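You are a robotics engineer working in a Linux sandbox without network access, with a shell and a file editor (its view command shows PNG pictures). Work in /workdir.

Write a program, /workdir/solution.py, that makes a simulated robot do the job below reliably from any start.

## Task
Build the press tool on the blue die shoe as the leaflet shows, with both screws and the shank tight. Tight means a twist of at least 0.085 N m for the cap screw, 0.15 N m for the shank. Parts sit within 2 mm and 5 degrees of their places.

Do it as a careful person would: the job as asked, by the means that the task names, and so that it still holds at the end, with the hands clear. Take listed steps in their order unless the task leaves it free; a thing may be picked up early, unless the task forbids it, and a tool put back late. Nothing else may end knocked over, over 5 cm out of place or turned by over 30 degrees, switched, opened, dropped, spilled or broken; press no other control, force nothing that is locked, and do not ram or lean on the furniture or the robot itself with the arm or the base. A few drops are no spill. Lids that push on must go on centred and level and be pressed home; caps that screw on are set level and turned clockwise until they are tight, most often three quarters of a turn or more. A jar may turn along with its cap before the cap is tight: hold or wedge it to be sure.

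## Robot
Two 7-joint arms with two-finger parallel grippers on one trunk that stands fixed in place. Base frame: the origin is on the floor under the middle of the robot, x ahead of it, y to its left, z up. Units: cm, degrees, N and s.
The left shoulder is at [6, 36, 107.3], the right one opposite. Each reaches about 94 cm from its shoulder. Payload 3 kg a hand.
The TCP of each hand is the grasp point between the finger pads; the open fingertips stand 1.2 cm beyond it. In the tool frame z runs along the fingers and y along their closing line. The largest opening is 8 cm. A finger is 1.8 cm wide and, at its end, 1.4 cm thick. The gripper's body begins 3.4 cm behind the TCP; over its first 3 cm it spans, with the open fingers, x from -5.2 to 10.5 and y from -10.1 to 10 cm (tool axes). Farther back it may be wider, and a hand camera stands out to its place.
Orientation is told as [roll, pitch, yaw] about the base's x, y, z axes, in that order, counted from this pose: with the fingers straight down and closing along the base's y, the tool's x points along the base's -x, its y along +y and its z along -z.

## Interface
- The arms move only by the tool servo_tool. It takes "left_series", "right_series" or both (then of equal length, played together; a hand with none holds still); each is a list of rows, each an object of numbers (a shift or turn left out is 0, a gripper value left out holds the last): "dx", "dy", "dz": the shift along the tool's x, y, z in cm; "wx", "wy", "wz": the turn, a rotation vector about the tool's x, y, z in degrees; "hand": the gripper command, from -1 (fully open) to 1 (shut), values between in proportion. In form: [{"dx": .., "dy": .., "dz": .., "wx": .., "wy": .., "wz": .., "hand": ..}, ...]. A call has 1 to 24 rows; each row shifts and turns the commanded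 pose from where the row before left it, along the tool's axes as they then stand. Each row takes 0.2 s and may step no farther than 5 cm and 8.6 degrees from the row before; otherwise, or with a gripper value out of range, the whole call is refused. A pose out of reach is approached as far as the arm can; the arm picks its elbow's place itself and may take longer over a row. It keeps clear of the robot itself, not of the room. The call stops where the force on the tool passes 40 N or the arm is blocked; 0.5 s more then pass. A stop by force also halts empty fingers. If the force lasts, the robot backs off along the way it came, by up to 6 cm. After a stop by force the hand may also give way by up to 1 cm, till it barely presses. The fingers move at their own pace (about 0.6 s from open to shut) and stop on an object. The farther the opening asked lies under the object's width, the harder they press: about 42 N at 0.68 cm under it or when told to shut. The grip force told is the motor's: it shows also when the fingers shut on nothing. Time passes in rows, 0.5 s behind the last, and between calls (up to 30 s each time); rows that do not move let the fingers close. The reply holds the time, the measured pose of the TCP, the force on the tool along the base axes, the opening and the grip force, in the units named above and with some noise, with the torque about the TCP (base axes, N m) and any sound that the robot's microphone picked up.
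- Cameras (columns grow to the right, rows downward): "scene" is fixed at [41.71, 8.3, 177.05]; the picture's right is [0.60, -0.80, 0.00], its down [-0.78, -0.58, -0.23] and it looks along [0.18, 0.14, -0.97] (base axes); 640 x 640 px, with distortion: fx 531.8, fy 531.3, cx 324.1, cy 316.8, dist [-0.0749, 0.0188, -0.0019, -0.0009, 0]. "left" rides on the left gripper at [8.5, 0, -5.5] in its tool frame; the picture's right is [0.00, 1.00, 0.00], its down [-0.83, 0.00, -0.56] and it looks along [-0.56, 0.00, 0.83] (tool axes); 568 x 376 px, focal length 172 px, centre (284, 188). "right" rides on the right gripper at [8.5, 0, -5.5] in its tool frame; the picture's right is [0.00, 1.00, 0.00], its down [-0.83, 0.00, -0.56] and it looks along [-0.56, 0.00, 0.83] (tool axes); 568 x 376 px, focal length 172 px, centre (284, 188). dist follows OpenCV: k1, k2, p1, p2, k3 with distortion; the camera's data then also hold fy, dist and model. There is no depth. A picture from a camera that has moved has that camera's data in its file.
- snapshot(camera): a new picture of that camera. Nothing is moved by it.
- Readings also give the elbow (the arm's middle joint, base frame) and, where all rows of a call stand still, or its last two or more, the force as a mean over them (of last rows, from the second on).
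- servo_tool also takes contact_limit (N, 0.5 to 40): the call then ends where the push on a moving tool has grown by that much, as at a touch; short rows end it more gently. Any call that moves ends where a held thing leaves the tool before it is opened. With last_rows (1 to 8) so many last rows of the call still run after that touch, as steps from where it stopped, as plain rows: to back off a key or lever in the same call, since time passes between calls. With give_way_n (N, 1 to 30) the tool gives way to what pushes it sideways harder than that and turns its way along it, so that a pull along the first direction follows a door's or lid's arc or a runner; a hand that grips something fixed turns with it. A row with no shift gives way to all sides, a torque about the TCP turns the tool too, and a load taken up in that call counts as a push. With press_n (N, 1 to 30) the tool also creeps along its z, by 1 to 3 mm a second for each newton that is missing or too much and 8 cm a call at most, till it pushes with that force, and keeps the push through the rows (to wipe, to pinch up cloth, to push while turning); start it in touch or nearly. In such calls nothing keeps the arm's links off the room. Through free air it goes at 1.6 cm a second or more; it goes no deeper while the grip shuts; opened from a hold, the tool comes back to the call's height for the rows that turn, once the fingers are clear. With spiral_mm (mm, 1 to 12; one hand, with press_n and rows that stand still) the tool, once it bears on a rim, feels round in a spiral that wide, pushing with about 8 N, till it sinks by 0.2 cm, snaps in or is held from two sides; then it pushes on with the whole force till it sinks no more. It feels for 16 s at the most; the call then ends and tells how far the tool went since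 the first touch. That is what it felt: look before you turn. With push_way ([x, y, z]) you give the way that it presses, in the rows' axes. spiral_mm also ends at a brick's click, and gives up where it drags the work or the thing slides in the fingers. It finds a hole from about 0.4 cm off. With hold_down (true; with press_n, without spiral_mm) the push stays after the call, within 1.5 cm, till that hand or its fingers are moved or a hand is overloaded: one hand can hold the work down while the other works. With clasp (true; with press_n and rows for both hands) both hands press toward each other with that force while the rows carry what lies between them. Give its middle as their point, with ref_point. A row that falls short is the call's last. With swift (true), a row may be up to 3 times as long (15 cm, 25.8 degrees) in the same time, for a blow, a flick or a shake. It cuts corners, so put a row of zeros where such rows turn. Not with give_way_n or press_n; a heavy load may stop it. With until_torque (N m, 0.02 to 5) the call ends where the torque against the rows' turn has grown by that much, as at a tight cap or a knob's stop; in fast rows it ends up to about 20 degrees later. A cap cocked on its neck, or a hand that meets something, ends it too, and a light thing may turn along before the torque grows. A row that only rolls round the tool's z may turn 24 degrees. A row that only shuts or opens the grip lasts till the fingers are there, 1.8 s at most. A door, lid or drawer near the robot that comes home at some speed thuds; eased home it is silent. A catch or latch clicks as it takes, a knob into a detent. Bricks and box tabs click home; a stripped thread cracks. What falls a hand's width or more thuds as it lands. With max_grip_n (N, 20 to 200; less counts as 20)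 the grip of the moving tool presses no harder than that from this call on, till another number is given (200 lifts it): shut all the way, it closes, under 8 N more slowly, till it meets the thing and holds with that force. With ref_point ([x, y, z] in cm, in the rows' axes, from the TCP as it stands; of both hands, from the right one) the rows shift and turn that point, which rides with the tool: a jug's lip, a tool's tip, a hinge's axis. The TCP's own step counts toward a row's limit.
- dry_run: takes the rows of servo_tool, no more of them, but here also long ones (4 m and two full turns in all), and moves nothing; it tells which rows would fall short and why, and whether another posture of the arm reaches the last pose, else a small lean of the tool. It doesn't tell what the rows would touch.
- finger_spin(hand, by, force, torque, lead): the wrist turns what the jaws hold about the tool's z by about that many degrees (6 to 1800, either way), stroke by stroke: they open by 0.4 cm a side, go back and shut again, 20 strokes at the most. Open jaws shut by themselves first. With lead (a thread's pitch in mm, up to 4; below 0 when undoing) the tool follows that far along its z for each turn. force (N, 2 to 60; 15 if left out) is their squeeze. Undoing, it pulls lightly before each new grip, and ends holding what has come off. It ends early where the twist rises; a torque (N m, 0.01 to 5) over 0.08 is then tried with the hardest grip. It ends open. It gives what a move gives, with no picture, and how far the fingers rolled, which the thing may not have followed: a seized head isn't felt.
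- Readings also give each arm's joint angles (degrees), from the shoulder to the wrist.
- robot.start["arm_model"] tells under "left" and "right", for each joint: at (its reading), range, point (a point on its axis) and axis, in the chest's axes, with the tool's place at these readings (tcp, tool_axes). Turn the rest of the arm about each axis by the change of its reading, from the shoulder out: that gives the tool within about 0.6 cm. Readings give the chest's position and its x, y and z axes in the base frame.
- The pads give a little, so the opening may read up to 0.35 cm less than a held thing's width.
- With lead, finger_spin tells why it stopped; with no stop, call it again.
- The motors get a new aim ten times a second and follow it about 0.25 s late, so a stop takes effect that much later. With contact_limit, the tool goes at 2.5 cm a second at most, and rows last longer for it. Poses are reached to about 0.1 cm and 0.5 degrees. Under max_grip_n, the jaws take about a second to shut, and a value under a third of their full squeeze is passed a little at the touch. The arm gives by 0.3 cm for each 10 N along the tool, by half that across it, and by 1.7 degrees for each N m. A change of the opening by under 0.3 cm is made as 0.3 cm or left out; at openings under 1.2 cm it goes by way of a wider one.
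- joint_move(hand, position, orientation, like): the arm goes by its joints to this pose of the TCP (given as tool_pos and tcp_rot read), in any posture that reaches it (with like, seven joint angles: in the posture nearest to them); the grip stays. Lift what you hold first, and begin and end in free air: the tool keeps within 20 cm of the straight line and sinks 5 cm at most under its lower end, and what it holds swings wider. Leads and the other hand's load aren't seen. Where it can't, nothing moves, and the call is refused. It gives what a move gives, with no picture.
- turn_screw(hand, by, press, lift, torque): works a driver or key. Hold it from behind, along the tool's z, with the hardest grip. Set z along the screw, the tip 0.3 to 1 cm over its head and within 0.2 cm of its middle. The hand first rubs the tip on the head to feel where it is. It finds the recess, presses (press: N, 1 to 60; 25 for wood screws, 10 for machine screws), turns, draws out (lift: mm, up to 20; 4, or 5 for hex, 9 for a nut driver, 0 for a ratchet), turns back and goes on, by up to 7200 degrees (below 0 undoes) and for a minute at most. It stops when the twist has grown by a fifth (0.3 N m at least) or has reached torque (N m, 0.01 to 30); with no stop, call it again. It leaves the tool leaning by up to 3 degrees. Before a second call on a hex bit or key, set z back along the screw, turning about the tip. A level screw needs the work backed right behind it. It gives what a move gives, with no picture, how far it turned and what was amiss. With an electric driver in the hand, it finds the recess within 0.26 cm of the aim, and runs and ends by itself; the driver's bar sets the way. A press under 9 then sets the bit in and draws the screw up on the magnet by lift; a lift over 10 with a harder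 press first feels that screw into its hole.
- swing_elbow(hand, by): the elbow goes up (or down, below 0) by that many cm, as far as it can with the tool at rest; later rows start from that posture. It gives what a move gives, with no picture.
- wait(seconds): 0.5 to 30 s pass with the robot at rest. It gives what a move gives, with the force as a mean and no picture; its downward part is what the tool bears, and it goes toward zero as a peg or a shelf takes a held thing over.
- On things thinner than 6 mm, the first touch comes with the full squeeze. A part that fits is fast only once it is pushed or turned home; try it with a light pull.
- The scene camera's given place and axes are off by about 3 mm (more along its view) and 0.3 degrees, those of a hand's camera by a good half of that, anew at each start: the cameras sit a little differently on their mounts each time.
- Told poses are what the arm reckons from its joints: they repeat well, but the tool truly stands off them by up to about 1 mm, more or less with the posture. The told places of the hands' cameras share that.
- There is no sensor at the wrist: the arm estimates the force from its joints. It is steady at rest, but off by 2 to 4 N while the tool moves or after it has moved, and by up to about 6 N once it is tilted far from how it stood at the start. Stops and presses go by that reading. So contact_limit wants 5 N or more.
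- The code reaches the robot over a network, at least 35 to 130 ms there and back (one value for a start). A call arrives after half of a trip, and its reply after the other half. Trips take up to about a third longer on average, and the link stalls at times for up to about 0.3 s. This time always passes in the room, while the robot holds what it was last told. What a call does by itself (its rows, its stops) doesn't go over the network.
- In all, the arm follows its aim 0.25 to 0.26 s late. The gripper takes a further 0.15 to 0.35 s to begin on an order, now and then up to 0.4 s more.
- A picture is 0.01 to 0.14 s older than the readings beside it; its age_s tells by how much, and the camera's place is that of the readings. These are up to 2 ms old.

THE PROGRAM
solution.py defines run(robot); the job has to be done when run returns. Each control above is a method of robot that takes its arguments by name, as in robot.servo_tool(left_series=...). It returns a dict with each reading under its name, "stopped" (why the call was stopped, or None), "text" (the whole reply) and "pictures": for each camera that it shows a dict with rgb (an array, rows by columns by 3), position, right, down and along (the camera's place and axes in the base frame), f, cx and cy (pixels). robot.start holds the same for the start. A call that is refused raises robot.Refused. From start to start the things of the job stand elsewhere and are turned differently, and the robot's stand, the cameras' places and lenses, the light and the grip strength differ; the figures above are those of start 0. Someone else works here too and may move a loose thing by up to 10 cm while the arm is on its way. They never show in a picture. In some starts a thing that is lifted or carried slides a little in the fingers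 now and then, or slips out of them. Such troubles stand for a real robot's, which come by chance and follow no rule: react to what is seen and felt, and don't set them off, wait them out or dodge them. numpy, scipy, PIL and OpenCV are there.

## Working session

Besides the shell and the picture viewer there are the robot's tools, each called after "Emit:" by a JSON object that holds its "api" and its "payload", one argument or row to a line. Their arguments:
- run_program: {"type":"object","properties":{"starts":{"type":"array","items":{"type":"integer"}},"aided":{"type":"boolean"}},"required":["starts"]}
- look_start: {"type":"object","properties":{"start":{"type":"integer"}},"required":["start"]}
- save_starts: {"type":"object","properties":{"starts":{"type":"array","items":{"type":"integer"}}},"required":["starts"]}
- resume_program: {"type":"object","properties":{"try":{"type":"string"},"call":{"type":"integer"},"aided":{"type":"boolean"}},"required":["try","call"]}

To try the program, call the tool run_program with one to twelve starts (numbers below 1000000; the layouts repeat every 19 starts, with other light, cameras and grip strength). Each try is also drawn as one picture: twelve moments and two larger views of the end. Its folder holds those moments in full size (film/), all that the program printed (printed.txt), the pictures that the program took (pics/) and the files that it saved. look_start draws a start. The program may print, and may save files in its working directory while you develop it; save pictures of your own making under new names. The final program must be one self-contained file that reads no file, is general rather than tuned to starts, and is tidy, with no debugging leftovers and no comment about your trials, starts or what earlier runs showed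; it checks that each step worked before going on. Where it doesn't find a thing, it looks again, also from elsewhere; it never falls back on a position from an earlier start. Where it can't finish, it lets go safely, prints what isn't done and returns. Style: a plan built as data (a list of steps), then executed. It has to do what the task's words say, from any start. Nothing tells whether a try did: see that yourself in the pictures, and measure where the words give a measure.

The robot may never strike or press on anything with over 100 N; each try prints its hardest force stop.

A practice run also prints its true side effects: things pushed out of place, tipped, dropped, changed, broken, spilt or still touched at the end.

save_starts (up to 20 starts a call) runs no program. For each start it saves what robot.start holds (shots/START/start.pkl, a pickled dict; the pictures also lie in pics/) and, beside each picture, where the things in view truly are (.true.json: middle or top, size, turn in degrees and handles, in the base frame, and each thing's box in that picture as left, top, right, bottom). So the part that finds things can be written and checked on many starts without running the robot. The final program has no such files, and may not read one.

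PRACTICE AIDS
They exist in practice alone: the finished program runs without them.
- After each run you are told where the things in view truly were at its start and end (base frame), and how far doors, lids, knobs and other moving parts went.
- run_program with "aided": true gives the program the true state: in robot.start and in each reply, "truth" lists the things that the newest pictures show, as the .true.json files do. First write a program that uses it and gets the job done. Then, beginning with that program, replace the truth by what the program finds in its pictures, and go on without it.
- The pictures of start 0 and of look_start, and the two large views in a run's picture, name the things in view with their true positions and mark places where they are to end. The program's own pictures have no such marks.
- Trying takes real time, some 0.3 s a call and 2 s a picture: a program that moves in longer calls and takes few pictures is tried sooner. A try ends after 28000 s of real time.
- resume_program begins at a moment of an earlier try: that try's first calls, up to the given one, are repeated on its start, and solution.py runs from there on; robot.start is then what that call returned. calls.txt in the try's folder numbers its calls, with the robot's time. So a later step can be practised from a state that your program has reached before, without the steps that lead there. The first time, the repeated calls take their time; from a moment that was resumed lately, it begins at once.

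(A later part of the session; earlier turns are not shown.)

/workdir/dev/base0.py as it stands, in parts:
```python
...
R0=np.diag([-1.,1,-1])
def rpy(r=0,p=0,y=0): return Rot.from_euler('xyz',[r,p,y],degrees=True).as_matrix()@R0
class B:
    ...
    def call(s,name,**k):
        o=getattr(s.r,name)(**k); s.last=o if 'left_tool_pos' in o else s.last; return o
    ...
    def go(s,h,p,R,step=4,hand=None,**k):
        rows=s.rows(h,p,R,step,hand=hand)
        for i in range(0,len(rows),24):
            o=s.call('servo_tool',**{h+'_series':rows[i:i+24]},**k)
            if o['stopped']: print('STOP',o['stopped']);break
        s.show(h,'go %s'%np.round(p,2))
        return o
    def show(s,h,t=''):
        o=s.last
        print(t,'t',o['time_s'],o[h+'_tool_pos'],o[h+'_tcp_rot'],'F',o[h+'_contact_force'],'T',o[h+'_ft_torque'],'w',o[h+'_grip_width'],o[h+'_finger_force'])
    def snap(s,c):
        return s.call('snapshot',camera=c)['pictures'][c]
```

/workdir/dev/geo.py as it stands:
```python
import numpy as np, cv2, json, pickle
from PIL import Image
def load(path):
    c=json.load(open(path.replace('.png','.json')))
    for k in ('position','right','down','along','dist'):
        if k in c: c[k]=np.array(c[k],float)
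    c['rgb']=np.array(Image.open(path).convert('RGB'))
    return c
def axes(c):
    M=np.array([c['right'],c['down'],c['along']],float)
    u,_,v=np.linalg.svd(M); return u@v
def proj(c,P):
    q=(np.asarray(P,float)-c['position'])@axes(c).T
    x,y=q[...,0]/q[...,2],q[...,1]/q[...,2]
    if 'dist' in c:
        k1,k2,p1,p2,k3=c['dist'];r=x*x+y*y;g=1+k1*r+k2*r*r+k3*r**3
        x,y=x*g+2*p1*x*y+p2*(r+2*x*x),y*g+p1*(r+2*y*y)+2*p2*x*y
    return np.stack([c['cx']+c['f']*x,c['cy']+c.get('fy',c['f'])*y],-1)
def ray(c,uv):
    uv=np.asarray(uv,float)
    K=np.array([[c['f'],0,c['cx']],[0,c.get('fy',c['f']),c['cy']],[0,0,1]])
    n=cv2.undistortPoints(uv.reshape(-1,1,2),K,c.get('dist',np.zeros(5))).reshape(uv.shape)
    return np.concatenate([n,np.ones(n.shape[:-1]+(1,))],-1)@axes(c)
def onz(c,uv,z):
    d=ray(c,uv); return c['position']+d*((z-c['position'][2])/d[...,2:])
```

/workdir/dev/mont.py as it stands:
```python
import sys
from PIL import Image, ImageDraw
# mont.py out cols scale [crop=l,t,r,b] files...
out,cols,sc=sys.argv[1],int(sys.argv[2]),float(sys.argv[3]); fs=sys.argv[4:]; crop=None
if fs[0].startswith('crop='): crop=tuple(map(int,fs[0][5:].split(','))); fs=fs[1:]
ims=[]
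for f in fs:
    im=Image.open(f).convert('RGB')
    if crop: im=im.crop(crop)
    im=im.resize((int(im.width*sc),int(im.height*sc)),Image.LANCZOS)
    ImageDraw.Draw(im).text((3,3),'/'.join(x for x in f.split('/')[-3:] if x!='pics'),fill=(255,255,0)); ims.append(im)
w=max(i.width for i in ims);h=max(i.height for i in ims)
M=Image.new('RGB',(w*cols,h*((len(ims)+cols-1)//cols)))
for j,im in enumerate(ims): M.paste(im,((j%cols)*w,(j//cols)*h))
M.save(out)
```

View /tmp/m.png

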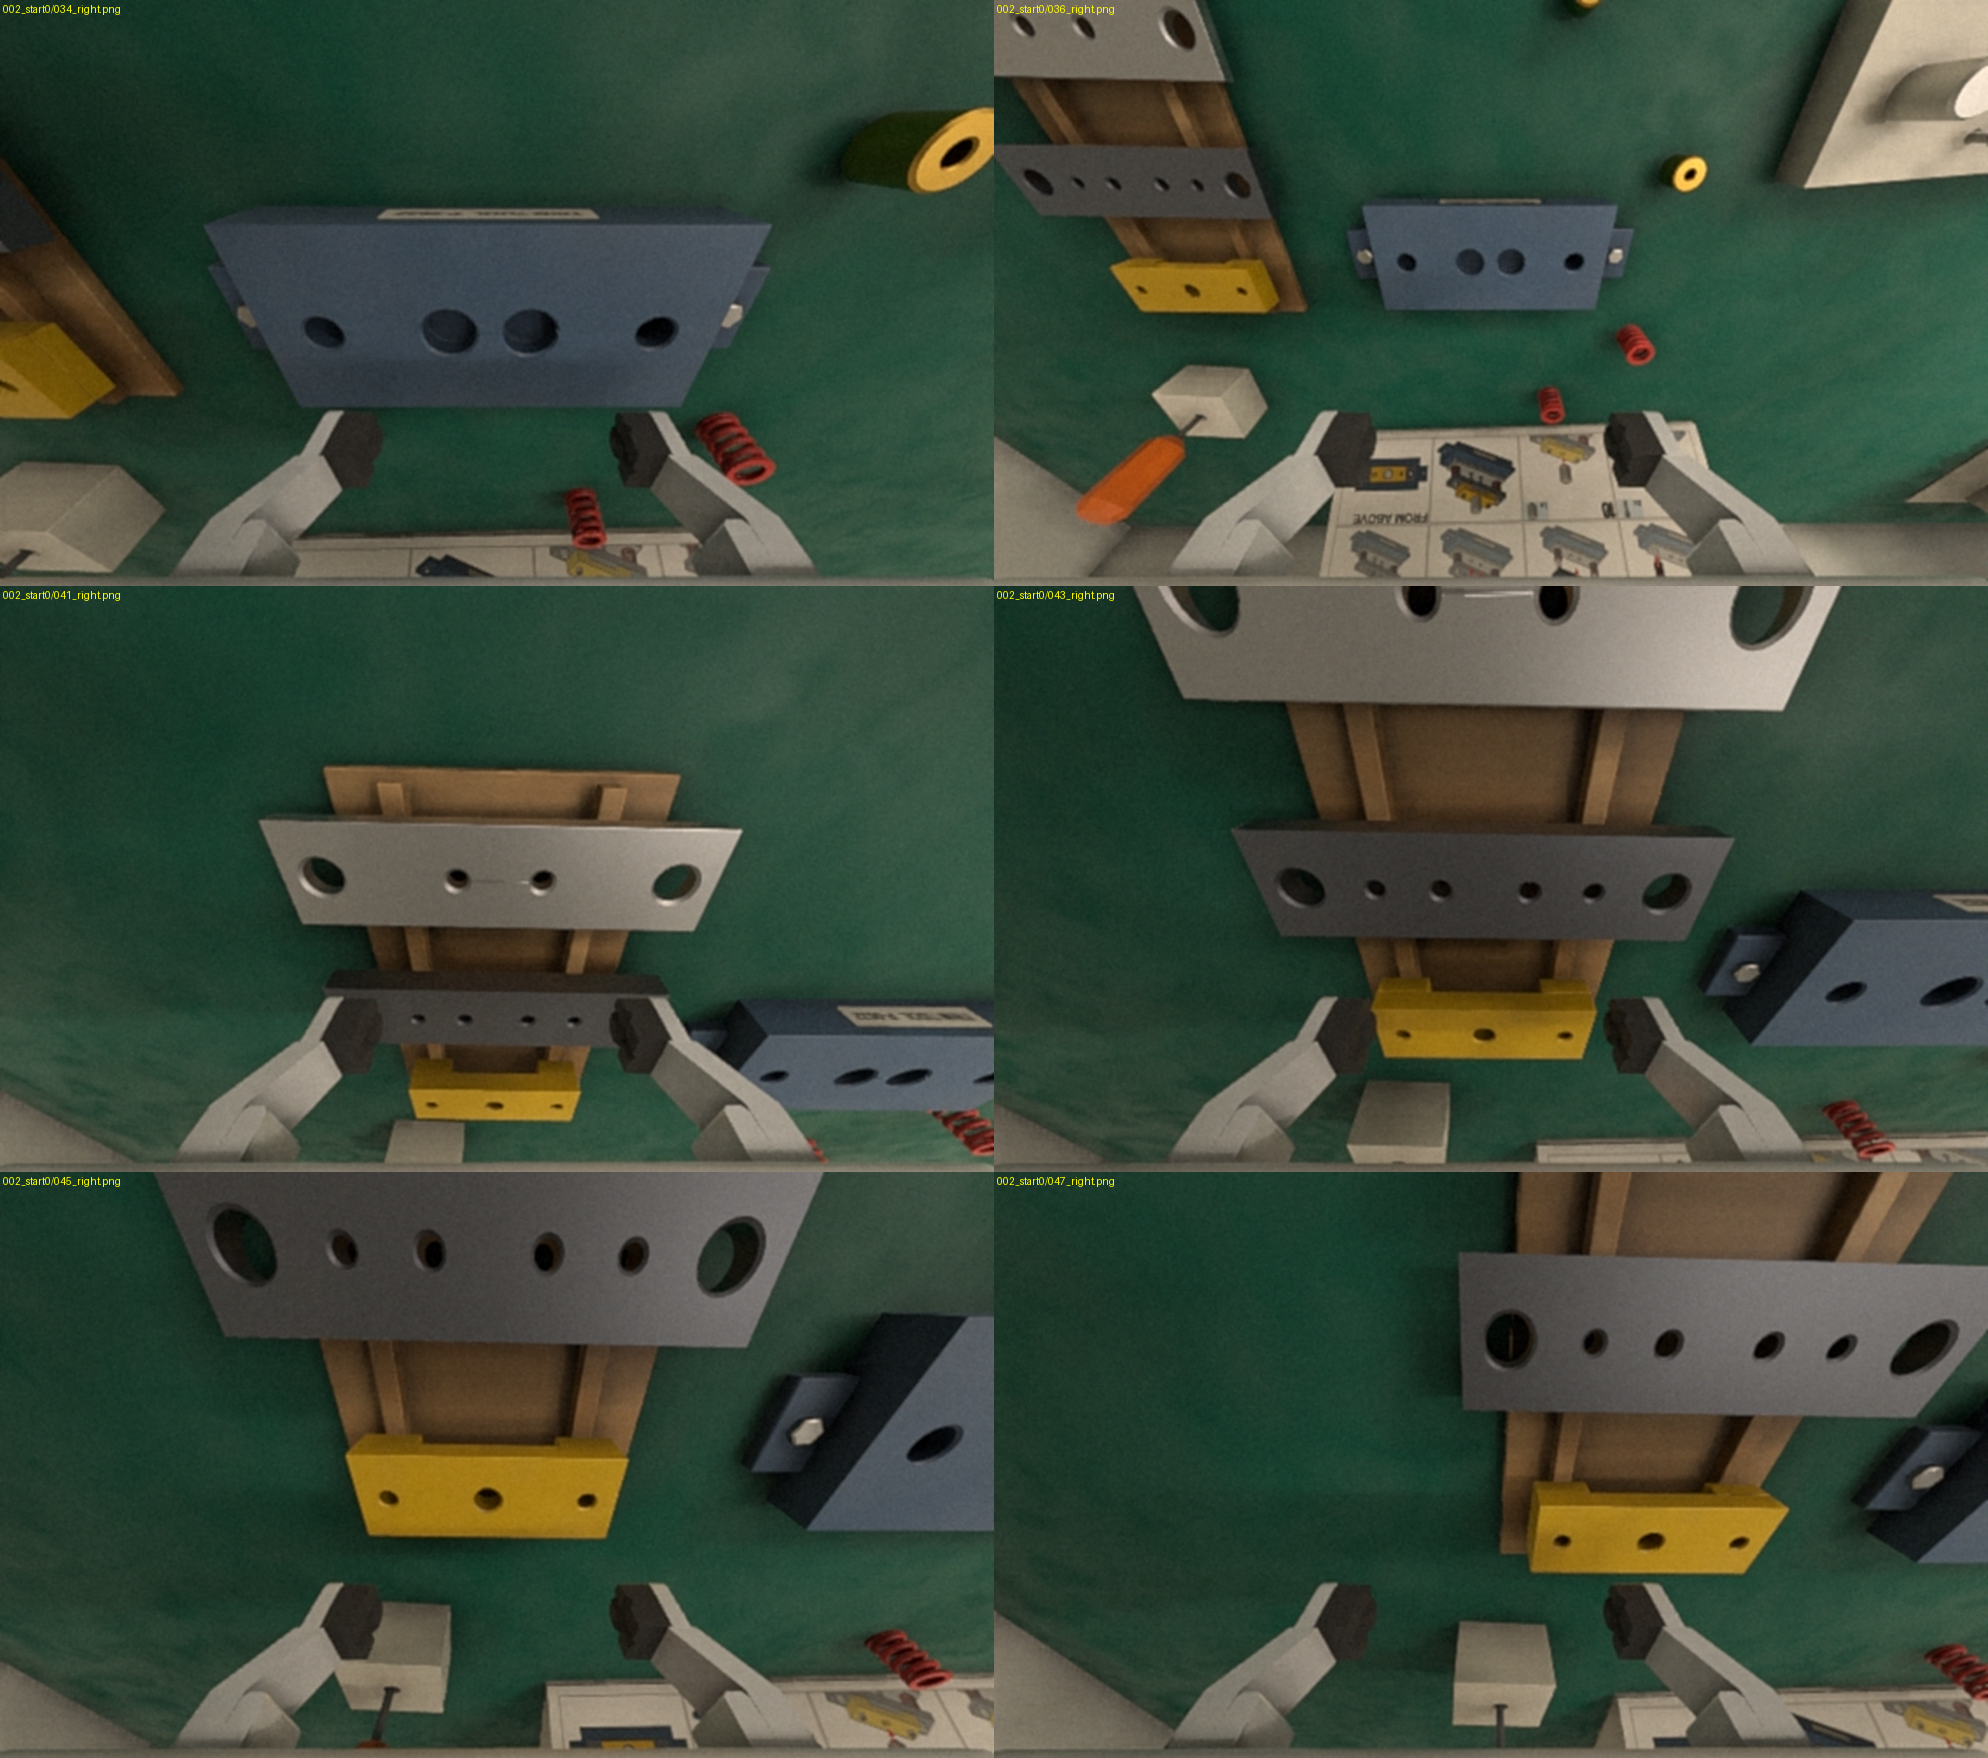

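```bash
cd /workdir; cat dev/base0.py > solution.py; cat >> solution.py <<'E'
def run(robot):
    b=B(robot)
    b.go('right',[50,-25,100],rpy(0,0,0))
    for p,r in (([57,36,92],(0,0,0)),([56,36,92],(0,0,-85)),([57,36,88],(0,0,5)),([54,33,86],(0,-20,5)),([46,37,80],(0,-45,5)),([63,33,87],(0,0,5))):
        b.go('left',p,rpy(*r)); b.snap('left')
        if p[0]==46: b.go('left',[46,37,90],rpy())
    b.go('left',[66,7,92],rpy())
    for yaw in (60,0,-60,-120,-180):
        b.go('left',[65.5,7,85],rpy(0,0,yaw)); b.snap('left'); print(b.last['left_joint angles'])
    b.go('left',[65.5,7,85],rpy(0,0,-90))
    print('zero rows')
    for i in range(3):
        b.call('servo_tool',left_series=[{}]); b.show('left')
    print('correct')
    for i in range(3): b.go('left',[65.5,7,85],rpy(0,0,-90))
    print('small steps')
    for i in range(6):
        b.call('servo_tool',left_series=[{'dx':0.02}]); b.show('left')
    for i in range(6):
        b.call('servo_tool',left_series=[{'dy':-0.05}]); b.show('left')
    for i in range(4):
        b.call('servo_tool',left_series=[{'dz':0.25}]*4); b.show('left')
    print(robot.dry_run(left_series=[{'dy':40}]))
    print(robot.dry_run(left_series=[{'dy':4}])['text'])
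    b.go('left',[55,12,100],rpy(-56,0,0)@R0@rpy(0,0,-90))
    b.go('right',[55,-2,96],rpy(0,0,0),hand=0); b.snap('left');b.snap('right')
    b.go('right',[55,-2,96],rpy(0,0,90),hand=1); b.snap('left');b.snap('right')
    b.go('right',[55,-2,96],rpy(56,0,0),hand=-1); b.snap('left')
    b.go('right',[55,-2,100],rpy(90,0,0),hand=-1); b.snap('left')
    b.go('right',[72,-21,86],rpy(0,-30,0)); b.snap('right')
    b.go('right',[72,-21,94],rpy(0,0,0))
    b.go('right',[81,-21.4,92],rpy(0,0,0)); b.snap('right')
    b.go('right',[81,-21.4,92],rpy(0,0,90)); b.snap('right')
E
```

```text
(no output)
```

Emit:
{"api": "run_program", "payload": {
  "starts": [0],
  "aided": true
}}

```text
start 0: the program ran to its end; ended at 78 s after 68 calls; force stops 0; side effects: none; picture: runs/004_start0/film.png
truly, at the start (base frame, cm): guide pillar middle [57.5, 43.9, 79.3], turned -85.0 degrees; die bush middle [51.7, 11.9, 75.1], turned 88.0 degrees; die spring middle [82.4, 13.4, 75.5], turned 114.0 degrees; punch middle [57.8, 39.4, 77.3], turned -85.0 degrees; guide pillar middle [52.7, 43.5, 79.3], turned -85.0 degrees; die bush middle [60.2, 19.7, 75.1], turned 7.0 degrees; die spring middle [74.3, 20.2, 75.5], turned 88.0 degrees; punch middle [53.0, 39.0, 77.3], turned -85.0 degrees; stripper plate middle [53.4, -15.1, 75.8], turned -91.0 degrees; punch plate middle [60.6, -15.2, 76.0], turned -91.0 degrees; clamp bridge middle [67.8, -15.3, 76.3], turned -91.0 degrees; cap screw middle [58.1, 35.4, 76.7], turned -85.0 degrees; cap screw middle [53.3, 35.0, 76.7], turned -85.0 degrees; shank middle [56.1, 30.2, 77.6], turned -85.0 degrees; white tool block middle [55.7, 36.2, 75.3], turned -85.0 degrees; new wheel middle [65.0, 72.0, 75.6], turned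 -90.0 degrees
truly, at the end (base frame, cm): die bush middle [51.7, 11.9, 75.1], turned 88.0 degrees; die spring middle [82.4, 13.4, 75.5], turned 114.0 degrees; die bush middle [60.2, 19.7, 75.1], turned 7.0 degrees; die spring middle [74.3, 20.2, 75.5], turned 88.0 degrees; stripper plate middle [53.4, -15.1, 75.8], turned -91.0 degrees; punch plate middle [60.6, -15.2, 76.0], turned -91.0 degrees; clamp bridge middle [67.8, -15.3, 76.3], turned -91.0 degrees; shank middle [56.1, 30.2, 77.6], turned -85.0 degrees; hex driver middle [81.0, -21.4, 80.9], turned -95.0 degrees; driver stand middle [81.2, -21.3, 76.0], turned -95.0 degrees; wooden rest middle [60.6, -15.2, 74.7], turned -91.0 degrees; white tool block middle [55.7, 36.2, 75.3], turned -85.0 degrees; leaflet middle [97.4, 10.7, 87.3], turned -88.0 degrees
[2.0, 2.0, 2.2], 'yaw': 7.0, 'tilt': 0, 'foot_top_z': [74.0, 76.2]}, {'name': 'die spring', 'centre': [74.3, 20.2, 75.5], 'size': [2.3, 2.3, 3.0], 'yaw': 88.0, 'tilt': 0, 'foot_top_z': [74.0, 77.0]}, {'name': 'punch', 'centre': [53.0, 39.0, 77.3], 'size': [1.2, 1.2, 5.5], 'yaw': -85.0, 'tilt': 0, 'foot_top_z': [74.6, 80.1]}, {'name': 'stripper plate', 'centre': [53.4, -15.1, 75.8], 'size': [15.2, 4.0, 0.8], 'yaw': -91.0, 'tilt': 0, 'foot_top_z': [75.4, 76.2]}, {'name': 'punch plate', 'centre': [60.6, -15.2, 76.0], 'size': [15.2, 4.0, 1.2], 'yaw': -91.0, 'tilt': 0, 'foot_top_z': [75.4, 76.6]}, {'name': 'clamp bridge', 'centre': [67.8, -15.3, 76.3], 'size': [9.6, 3.6, 1.8], 'yaw': -91.0, 'tilt': 0, 'foot_top_z': [75.4, 77.2]}, {'name': 'cap screw', 'centre': [58.1, 35.4, 76.7], 'size': [1.0, 1.0, 3.1], 'yaw': -85.0, 'tilt': 0, 'foot_top_z': [75.2, 78.3]}, {'name': 'cap screw', 'centre': [53.3, 35.0, 76.7], 'size': [1.0, 1.0, 3.1], 'yaw': -85.0, 'tilt':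 0, 'foot_top_z': [75.2, 78.3]}, {'name': 'shank', 'centre': [56.1, 30.2, 77.6], 'size': [2.5, 2.5, 3.9], 'yaw': -85.0, 'tilt': 0, 'foot_top_z': [75.7, 79.6]}, {'name': 'wooden rest', 'centre': [60.6, -15.2, 74.7], 'size': [12.0, 21.0, 1.4], 'yaw': -91.0, 'tilt': 0, 'foot_top_z': [74.0, 75.4]}, {'name': 'white tool block', 'centre': [55.7, 36.2, 75.3], 'size': [19.0, 9.0, 2.6], 'yaw': -85.0, 'tilt': 0, 'foot_top_z': [74.0, 76.6]}], 'pictures': {}}
every row is in reach
go [ 55  12 100] t 57.2 [55.02, 11.97, 100.09] [0.1, -55.6, -89.7] F [-1.7, 0.3, 0.1] T [0.01, -0.09, 0.18] w 8.01 0.0
go [55 -2 96] t 59.7 [55.04, -2.13, 96.04] [0.0, 0.0, 0.0] F [-1.4, 2.3, 0.2] T [-0.2, -0.18, 0.03] w 3.99 0.0
go [55 -2 96] t 63.0 [54.94, -2.02, 96.06] [0.0, 0.1, 90.0] F [-2.4, 2.6, -1.6] T [-0.37, -0.24, -0.13] w 0.0 32.8
go [55 -2 96] t 67.1 [54.9, -1.86, 96.03] [56.1, -0.1, 0.0] F [-3.0, 1.2, 4.4] T [-0.38, -0.3, -0.32] w 8.01 0.0
go [ 55  -2 100] t 68.8 [55.04, -1.96, 99.93] [89.7, -0.1, -0.1] F [-3.6, 1.3, 7.1] T [-0.49, -0.14, -0.42] w 8.01 0.1
go [ 72 -21  86] t 72.2 [72.03, -20.96, 85.9] [0.2, -29.7, -0.1] F [0.4, 2.6, 0.2] T [-0.29, 0.16, -0.15] w 8.01 0.0
go [ 72 -21  94] t 73.6 [71.89, -20.97, 94.0] [-0.3, -0.2, 0.0] F [-0.4, 0.3, -0.7] T [0.05, 0.02, -0.07] w 8.01 0.0
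go [ 81.  -21.4  92. ] t 75.0 [81.05, -21.39, 91.92] [0.2, 0.3, 0.0] F [-2.6, 2.0, -1.5] T [-0.21, -0.26, -0.08] w 8.01 0.1
go [ 81.  -21.4  92. ] t 78.1 [81.13, -21.35, 92.09] [-0.1, -0.2, 90.1] F [-1.5, 1.9, -0.3] T [-0.21, -0.24, -0.07] w 8.01 0.1
```

```bash
cd /workdir; head -44 runs/004_start0/printed.txt | cut -c1-160; P=runs/004_start0/pics; ls $P/*.png | xargs -n1 basename | tr '\n' ' '; F=($(ls $P/*.png)); python3 dev/mont.py /tmp/m.png 2 1.75 crop=0,0,568,335 ${F[3]} ${F[5]} ${F[6]} ${F[7]} ${F[8]} ${F[4]}
```

```text
go [ 50 -25 100] t 2.0 [49.95, -24.99, 100.02] [0.1, 0.1, 0.1] F [-1.6, 2.8, 0.7] T [-0.25, -0.12, -0.02] w 8.01 0.1
go [57 36 92] t 3.8 [57.02, 35.96, 91.97] [0.1, 0.2, 0.0] F [-1.1, 0.0, -0.1] T [-0.01, 0.03, 0.04] w 8.01 0.0
go [56 36 92] t 6.7 [56.02, 36.09, 91.98] [-0.1, 0.0, -85.3] F [0.2, 0.5, -0.9] T [-0.01, 0.0, 0.2] w 8.01 0.1
go [57 36 88] t 9.8 [57.06, 36.04, 88.06] [-0.1, -0.3, 5.2] F [-1.1, -0.3, 0.8] T [-0.01, -0.08, 0.15] w 8.01 0.2
go [54 33 86] t 11.2 [53.98, 33.03, 86.0] [-0.1, -20.2, 5.3] F [-0.3, 1.0, -0.3] T [-0.01, -0.05, 0.03] w 8.01 0.0
go [46 37 80] t 15.0 [45.92, 36.93, 79.99] [0.2, -44.9, 4.5] F [0.0, 1.3, -0.9] T [0.02, -0.19, -0.05] w 8.01 0.0
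go [46 37 90] t 16.9 [46.01, 37.07, 90.06] [-0.1, -0.1, -0.1] F [-0.1, 0.3, -1.3] T [0.1, -0.01, 0.02] w 8.01 0.0
go [63 33 87] t 18.5 [63.01, 32.95, 86.86] [0.2, 0.4, 5.0] F [-0.7, -0.6, 0.0] T [-0.03, 0.0, 0.09] w 8.01 0.1
go [66  7 92] t 20.6 [66.1, 7.09, 92.07] [-0.1, 0.1, 0.1] F [0.3, 0.0, -0.2] T [-0.05, 0.13, 0.06] w 8.01 0.1
go [65.5  7.  85. ] t 22.8 [65.49, 7.02, 85.04] [-0.3, -0.1, 60.3] F [0.1, -1.0, -0.3] T [0.16, 0.12, 0.17] w 8.01 0.0
[-20.3, 54.3, 55.8, 98.0, -52.8, 57.5, 115.7]
go [65.5  7.  85. ] t 25.1 [65.58, 7.02, 84.98] [-0.1, 0.1, -0.5] F [0.4, 0.7, 0.0] T [-0.1, 0.11, 0.09] w 8.01 0.1
[-24.0, 60.2, 62.3, 97.0, -59.8, 62.5, 57.4]
go [65.5  7.  85. ] t 27.3 [65.45, 7.01, 85.04] [0.1, -0.2, -60.1] F [-0.8, 0.4, 0.0] T [0.02, -0.08, -0.06] w 8.01 0.0
[-26.7, 65.1, 67.5, 96.8, -65.9, 66.6, 0.1]
go [65.5  7.  85. ] t 29.6 [65.52, 7.02, 84.87] [0.0, 0.2, -119.7] F [-1.1, -0.4, -0.2] T [0.04, -0.1, -0.02] w 8.01 0.0
[-27.9, 69.1, 71.0, 96.2, -70.2, 70.1, -58.4]
go [65.5  7.  85. ] t 31.9 [65.48, 6.94, 85.08] [0.0, -0.1, 179.8] F [-1.0, -1.3, 0.1] T [0.2, -0.02, 0.09] w 8.01 0.0
[-29.3, 73.2, 74.8, 95.9, -74.1, 73.8, -118.1]
go [65.5  7.  85. ] t 35.0 [65.52, 6.98, 85.01] [0.2, 0.1, -89.5] F [0.4, 0.6, -0.6] T [0.04, 0.09, 0.0] w 8.01 0.0
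zero rows
 t 35.8 [65.53, 6.99, 85.0] [0.1, 0.1, -89.7] F [0.5, 0.9, -0.6] T [-0.02, 0.11, 0.03] w 8.01 0.0
 t 36.5 [65.53, 6.99, 85.0] [0.1, 0.1, -89.7] F [0.3, 0.9, -0.6] T [-0.03, 0.1, 0.03] w 8.01 0.0
 t 37.3 [65.53, 6.99, 85.0] [0.1, 0.1, -89.7] F [0.4, 0.8, -0.6] T [-0.01, 0.1, 0.04] w 8.01 0.1
correct
go [65.5  7.  85. ] t 38.1 [65.48, 7.02, 85.0] [0.2, 0.1, -89.7] F [0.2, 1.0, 0.1] T [0.0, 0.0, 0.06] w 8.01 0.0
go [65.5  7.  85. ] t 38.9 [65.5, 7.05, 85.0] [-0.3, -0.2, -90.2] F [0.2, 0.8, 0.4] T [-0.04, 0.09, 0.1] w 8.01 0.0
go [65.5  7.  85. ] t 39.7 [65.47, 7.03, 84.99] [0.1, 0.1, -90.2] F [0.2, 1.0, 0.3] T [-0.12, 0.08, 0.14] w 8.01 0.1
small steps
 t 40.5 [65.48, 7.04, 85.0] [0.1, 0.1, -90.2] F [0.3, 1.1, 0.2] T [-0.11, 0.1, 0.15] w 8.01 0.0
 t 41.3 [65.48, 7.04, 85.0] [0.1, 0.1, -90.2] F [0.2, 1.0, 0.1] T [-0.1, 0.1, 0.11] w 8.01 0.0
 t 42.1 [65.48, 7.03, 85.0] [0.1, 0.1, -90.2] F [0.2, 1.0, 0.1] T [-0.08, 0.1, 0.13] w 8.01 0.0
 t 42.9 [65.48, 7.04, 85.0] [0.1, 0.1, -90.2] F [0.3, 1.1, 0.2] T [-0.12, 0.11, 0.13] w 8.01 0.0
 t 43.7 [65.48, 7.03, 85.0] [0.1, 0.1, -90.2] F [0.2, 1.0, 0.2] T [-0.1, 0.12, 0.11] w 8.01 0.0
 t 44.5 [65.48, 7.04, 85.0] [0.1, 0.1, -90.2] F [0.2, 1.1, 0.3] T [-0.11, 0.08, 0.12] w 8.01 0.1
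 t 45.3 [65.42, 7.11, 84.99] [0.2, 0.1, -90.2] F [-0.2, 0.5, 0.1] T [-0.06, 0.02, 0.14] w 8.01 0.1
 t 46.1 [65.43, 7.12, 85.0] [0.1, 0.1, -90.2] F [-0.2, 0.5, 0.2] T [-0.03, 0.05, 0.14] w 8.01 0.0
 t 46.9 [65.43, 7.13, 85.0] [0.1, 0.1, -90.2] F [-0.3, 0.6, 0.2] T [-0.04, 0.03, 0.13] w 8.01 0.1
 t 47.6 [65.32, 7.05, 85.0] [0.2, 0.1, -90.2] F [-0.2, 0.6, 0.2] T [-0.01, 0.07, 0.15] w 8.01 0.1
 t 48.4 [65.31, 7.15, 85.0] [0.2, 0.1, -90.2] F [-0.2, 0.3, -0.1] T [0.06, 0.04, 0.09] w 8.01 0.1
 t 49.2 [65.22, 7.08, 85.0] [0.2, 0.1, -90.2] F [0.1, 0.6, -0.6] T [0.02, 0.07, 0.04] w 8.01 0.1
 t 50.6 [65.2, 7.14, 83.96] [0.1, 0.1, -90.2] F [0.3, -1.0, -1.0] T [0.13, 0.04, 0.21] w 8.01 0.1
 t 52.0 [65.2, 7.11, 82.92] [0.1, 0.1, -90.2] F [-0.1, -0.8, -0.6] T [0.04, 0.01, 0.14] w 8.01 0.0
 t 53.4 [65.23, 7.1, 81.99] [0.1, 0.1, -90.2] F [0.3, -1.0, 0.5] T [0.1, 0.07, 0.2] w 8.01 0.1
000_left.png 000_right.png 000_scene.png 003_left.png 006_left.png 008_left.png 010_left.png 013_left.png 016_left.png 020_left.png 022_left.png 025_left.png 027_left.png 029_left.png 062_left.png 063_right.png 066_left.png 067_right.png 069_left.png 072_left.png 074_right.png 078_right.png 080_right.png 
```

View /tmp/m.png

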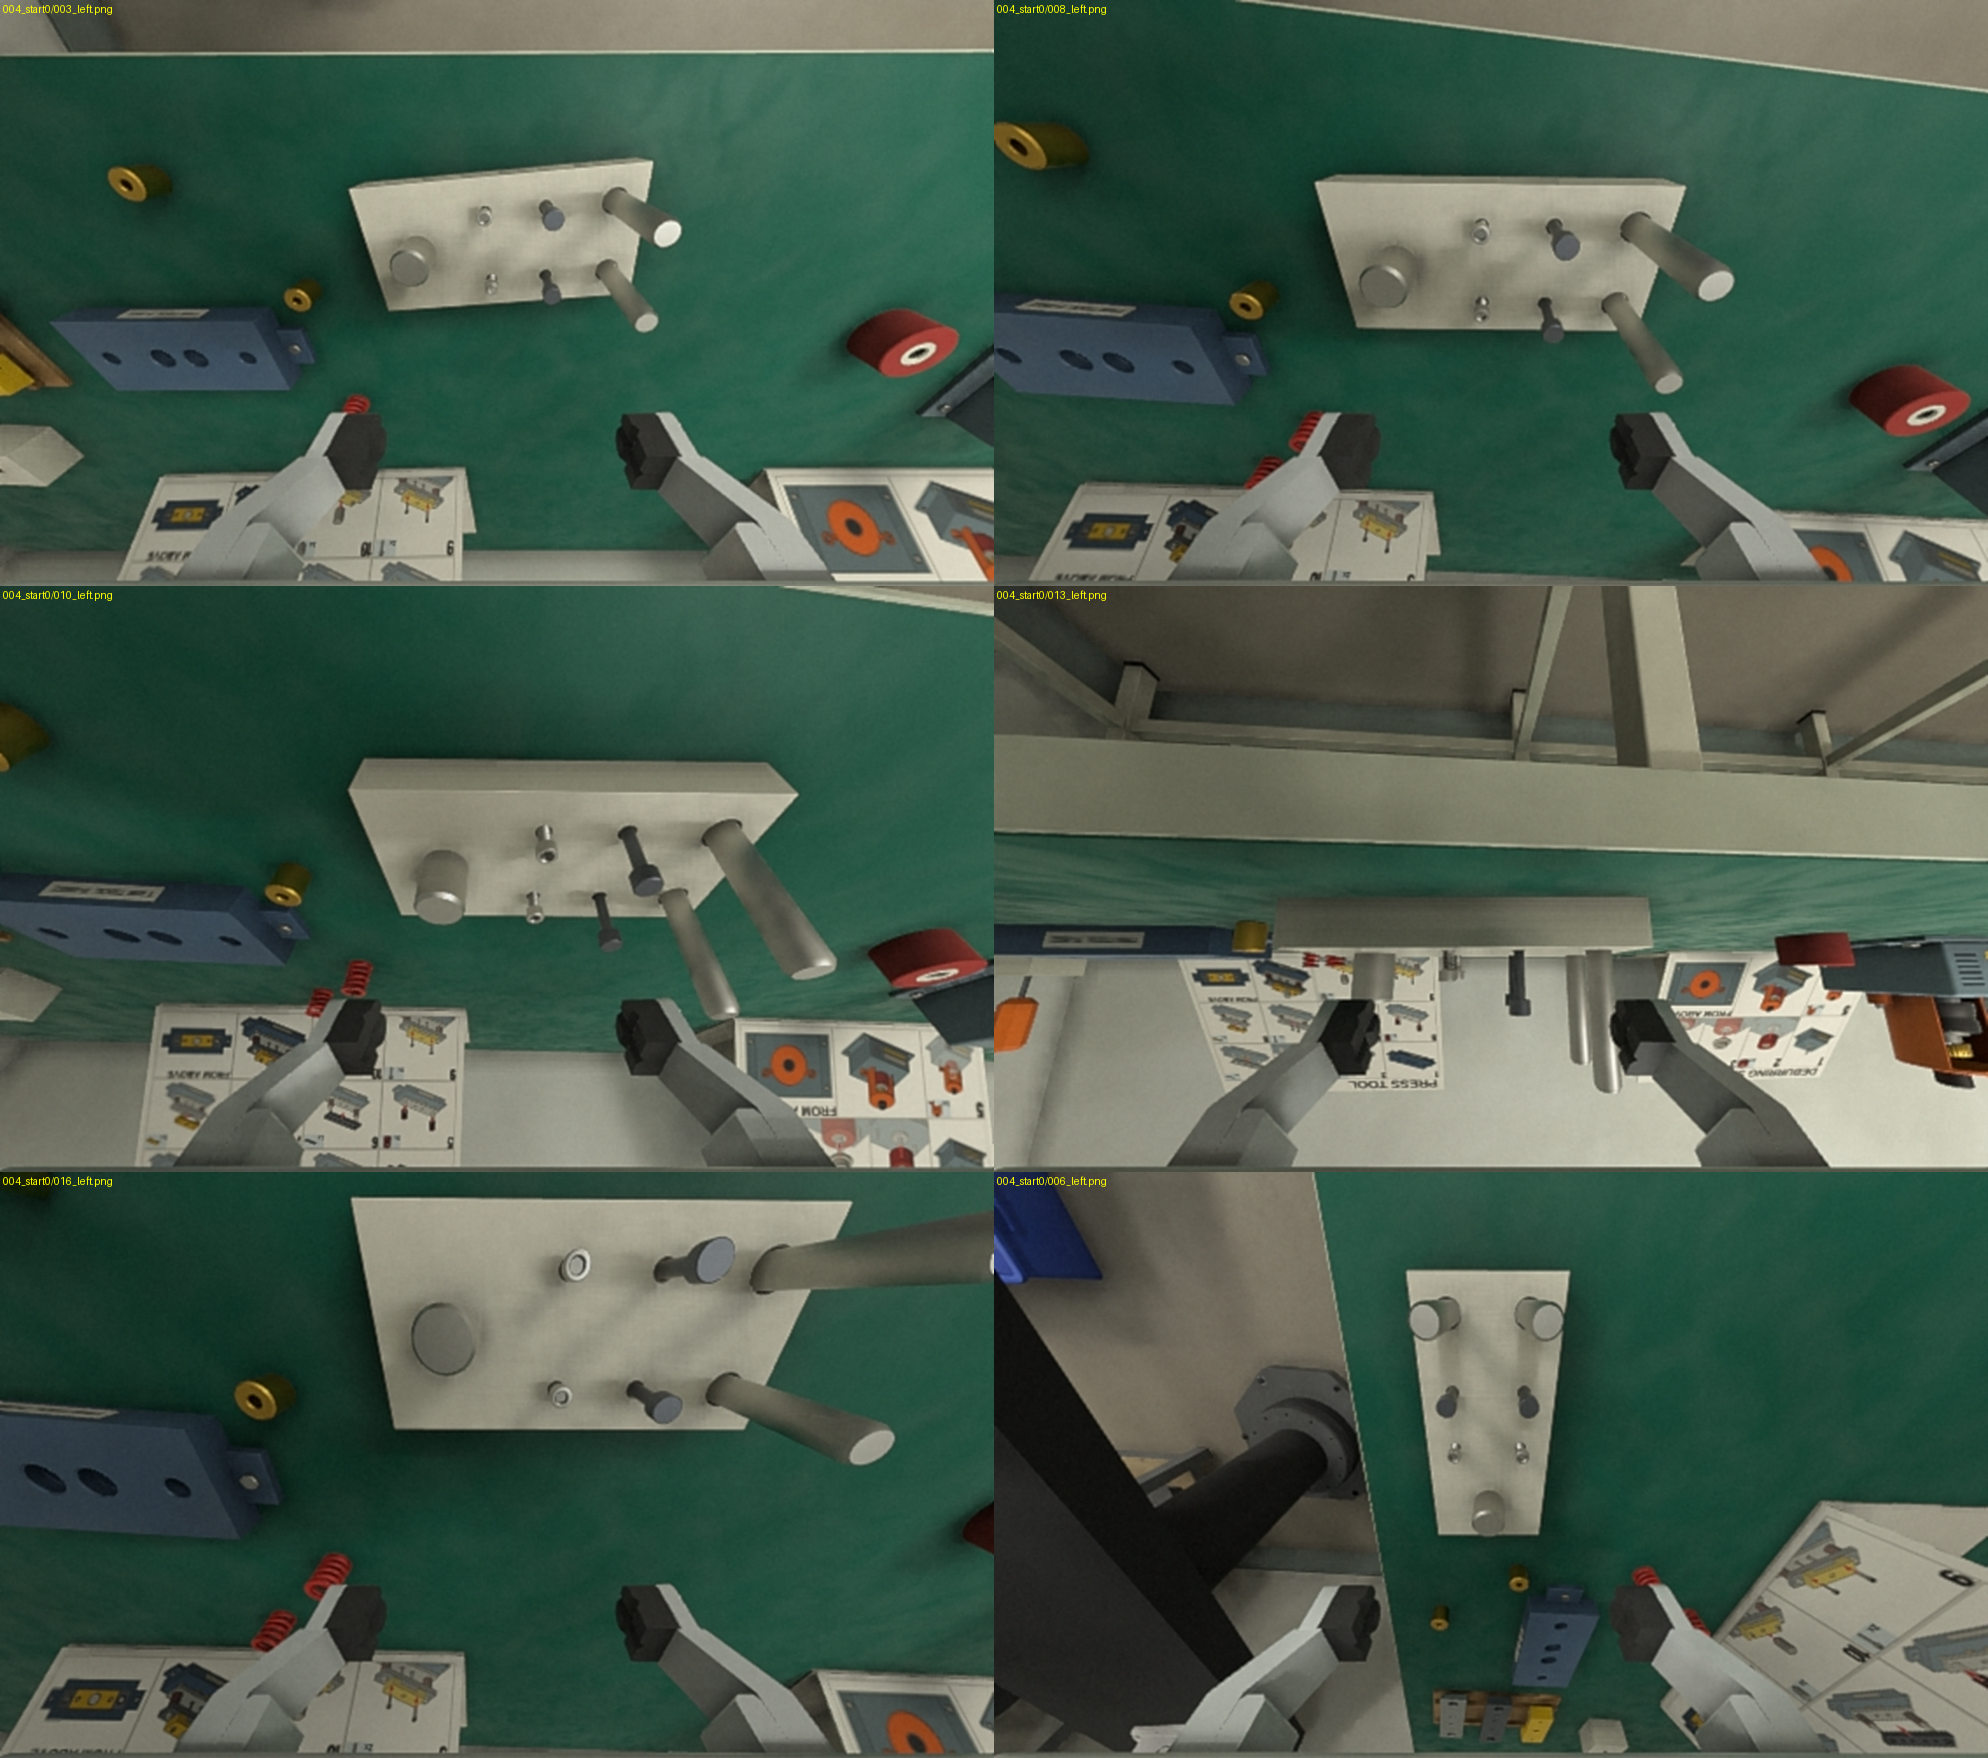

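```bash
cd /workdir; P=runs/004_start0/pics; python3 dev/mont.py /tmp/m.png 3 1.15 $P/062_left.png $P/066_left.png $P/069_left.png $P/072_left.png $P/063_right.png $P/067_right.png $P/074_right.png $P/078_right.png $P/080_right.png
```

```text
(no output)
```

View /tmp/m.png

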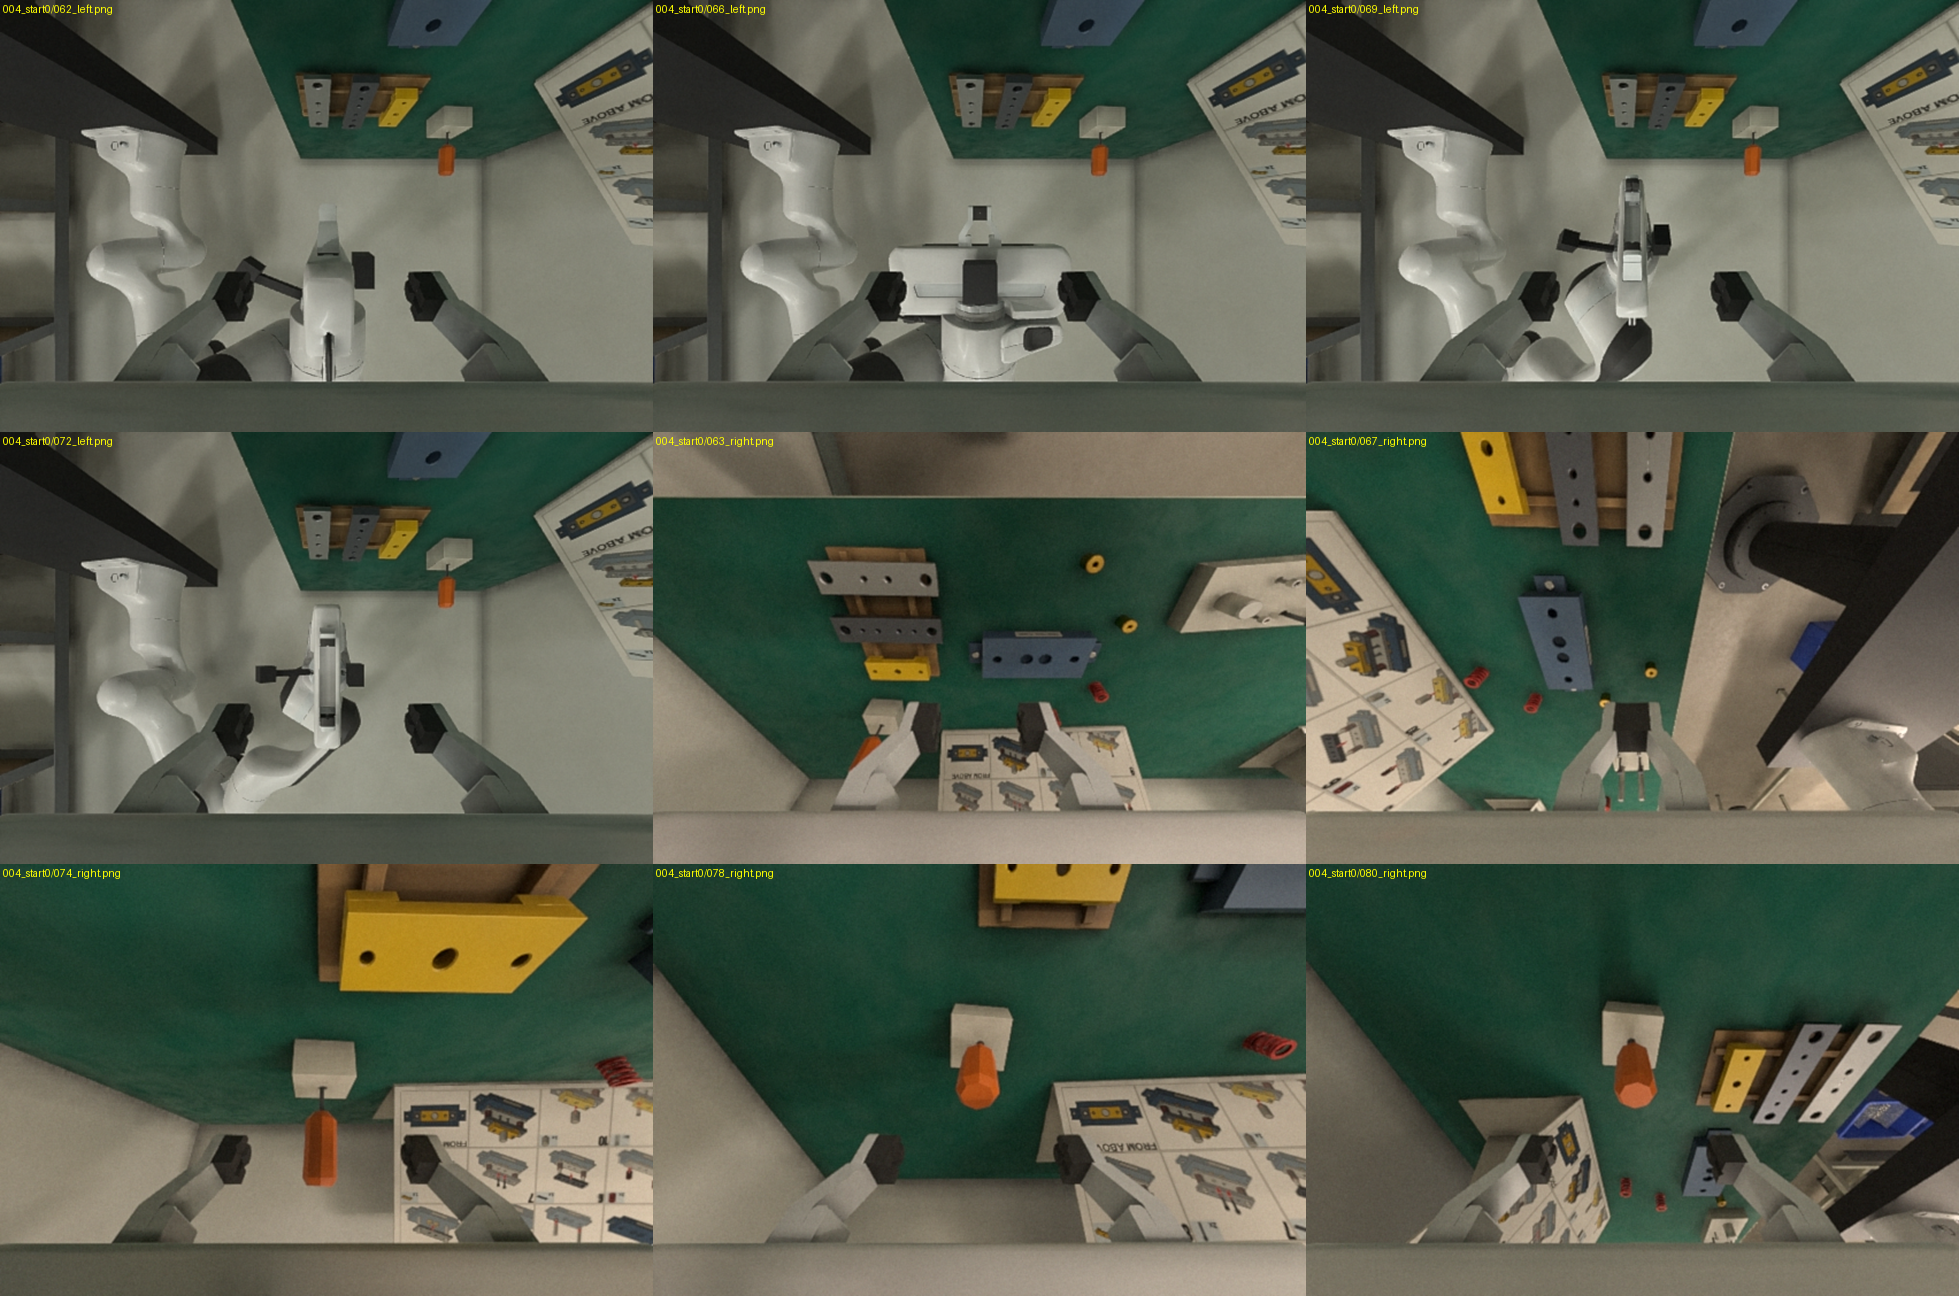

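```bash
cd /workdir; cat >> dev/geo.py <<'E'
def rect(c,o,ex,ey,xr,yr,s,grid=1):
    xs=np.arange(xr[0],xr[1],1/s);ys=np.arange(yr[0],yr[1],1/s)
    P=np.array(o,float)+xs[None,:,None]*np.array(ex)+ys[:,None,None]*np.array(ey)
    uv=(proj(c,P)-0.5).astype(np.float32)
    im=cv2.remap(c['rgb'],uv[...,0],uv[...,1],cv2.INTER_CUBIC).copy()
    if grid:
        for x in range(int(np.ceil(xr[0])),int(xr[1])+1):
            for y in range(int(np.ceil(yr[0])),int(yr[1])+1):
                cv2.circle(im,(int((x-xr[0])*s),int((y-yr[0])*s)),1,(255,0,0) if x and y else (0,255,255),-1)
            cv2.putText(im,str(x),(int((x-xr[0])*s)-5,10),0,0.35,(255,255,0))
        for y in range(int(np.ceil(yr[0])),int(yr[1])+1): cv2.putText(im,str(y),(0,int((y-yr[0])*s)+4),0,0.35,(255,255,0))
    return im
def sheet(ims,cols,out='/tmp/m.png'):
    w=max(i.shape[1] for i in ims);rows=[ims[i:i+cols] for i in range(0,len(ims),cols)]
    hs=[max(i.shape[0] for i in r) for r in rows]
    M=np.zeros((sum(hs),w*cols,3),np.uint8);y=0
    for r,h in zip(rows,hs):
        for j,im in enumerate(r): M[y:y+im.shape[0],j*w:j*w+im.shape[1]]=im
        y+=h
    Image.fromarray(M).save(out)
E
python3 - <<'E'
import sys; sys.path.insert(0,'/workdir/dev')
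from geo import *
P='runs/004_start0/pics/';Q='runs/002_start0/pics/'
a=np.radians(-91);ex=[np.cos(a),np.sin(a),0];ey=[np.sin(a),-np.cos(a),0]
ims=[rect(load(P+'062_left.png'),[55.04,-2.13,96.04],[-1,0,0],[0,0,-1],(-8,12),(-12,2),40),
rect(load(P+'066_left.png'),[54.94,-2.02,96.06],[-1,0,0],[0,0,-1],(-11,11),(-12,2),40),
rect(load(P+'072_left.png'),[55.04,-1.96-3.7,99.93],[-1,0,0],[0,0,-1],(-8,12),(-4,4),40),
rect(load(Q+'034_right.png'),[65.6,7.2,77],[0,-1,0],[-1,0,0],(-11,11),(-5,5),40),
rect(load(Q+'041_right.png'),[53.4,-15.1,76.2],ex,ey,(-8.5,8.5),(-2.5,2.5),50),
rect(load(Q+'045_right.png'),[60.6,-15.2,76.6],ex,ey,(-8.5,8.5),(-2.5,2.5),50),
rect(load(P+'074_right.png'),[67.8,-15.3,77.2],ex,ey,(-8.5,8.5),(-2.5,3.5),50),
rect(load(P+'074_right.png'),[81,-21.4,74],[0,0,1],[0,1,0],(-1,16),(-3,3),50),
]
sheet(ims,2)
E
```

```text
(no output)
```

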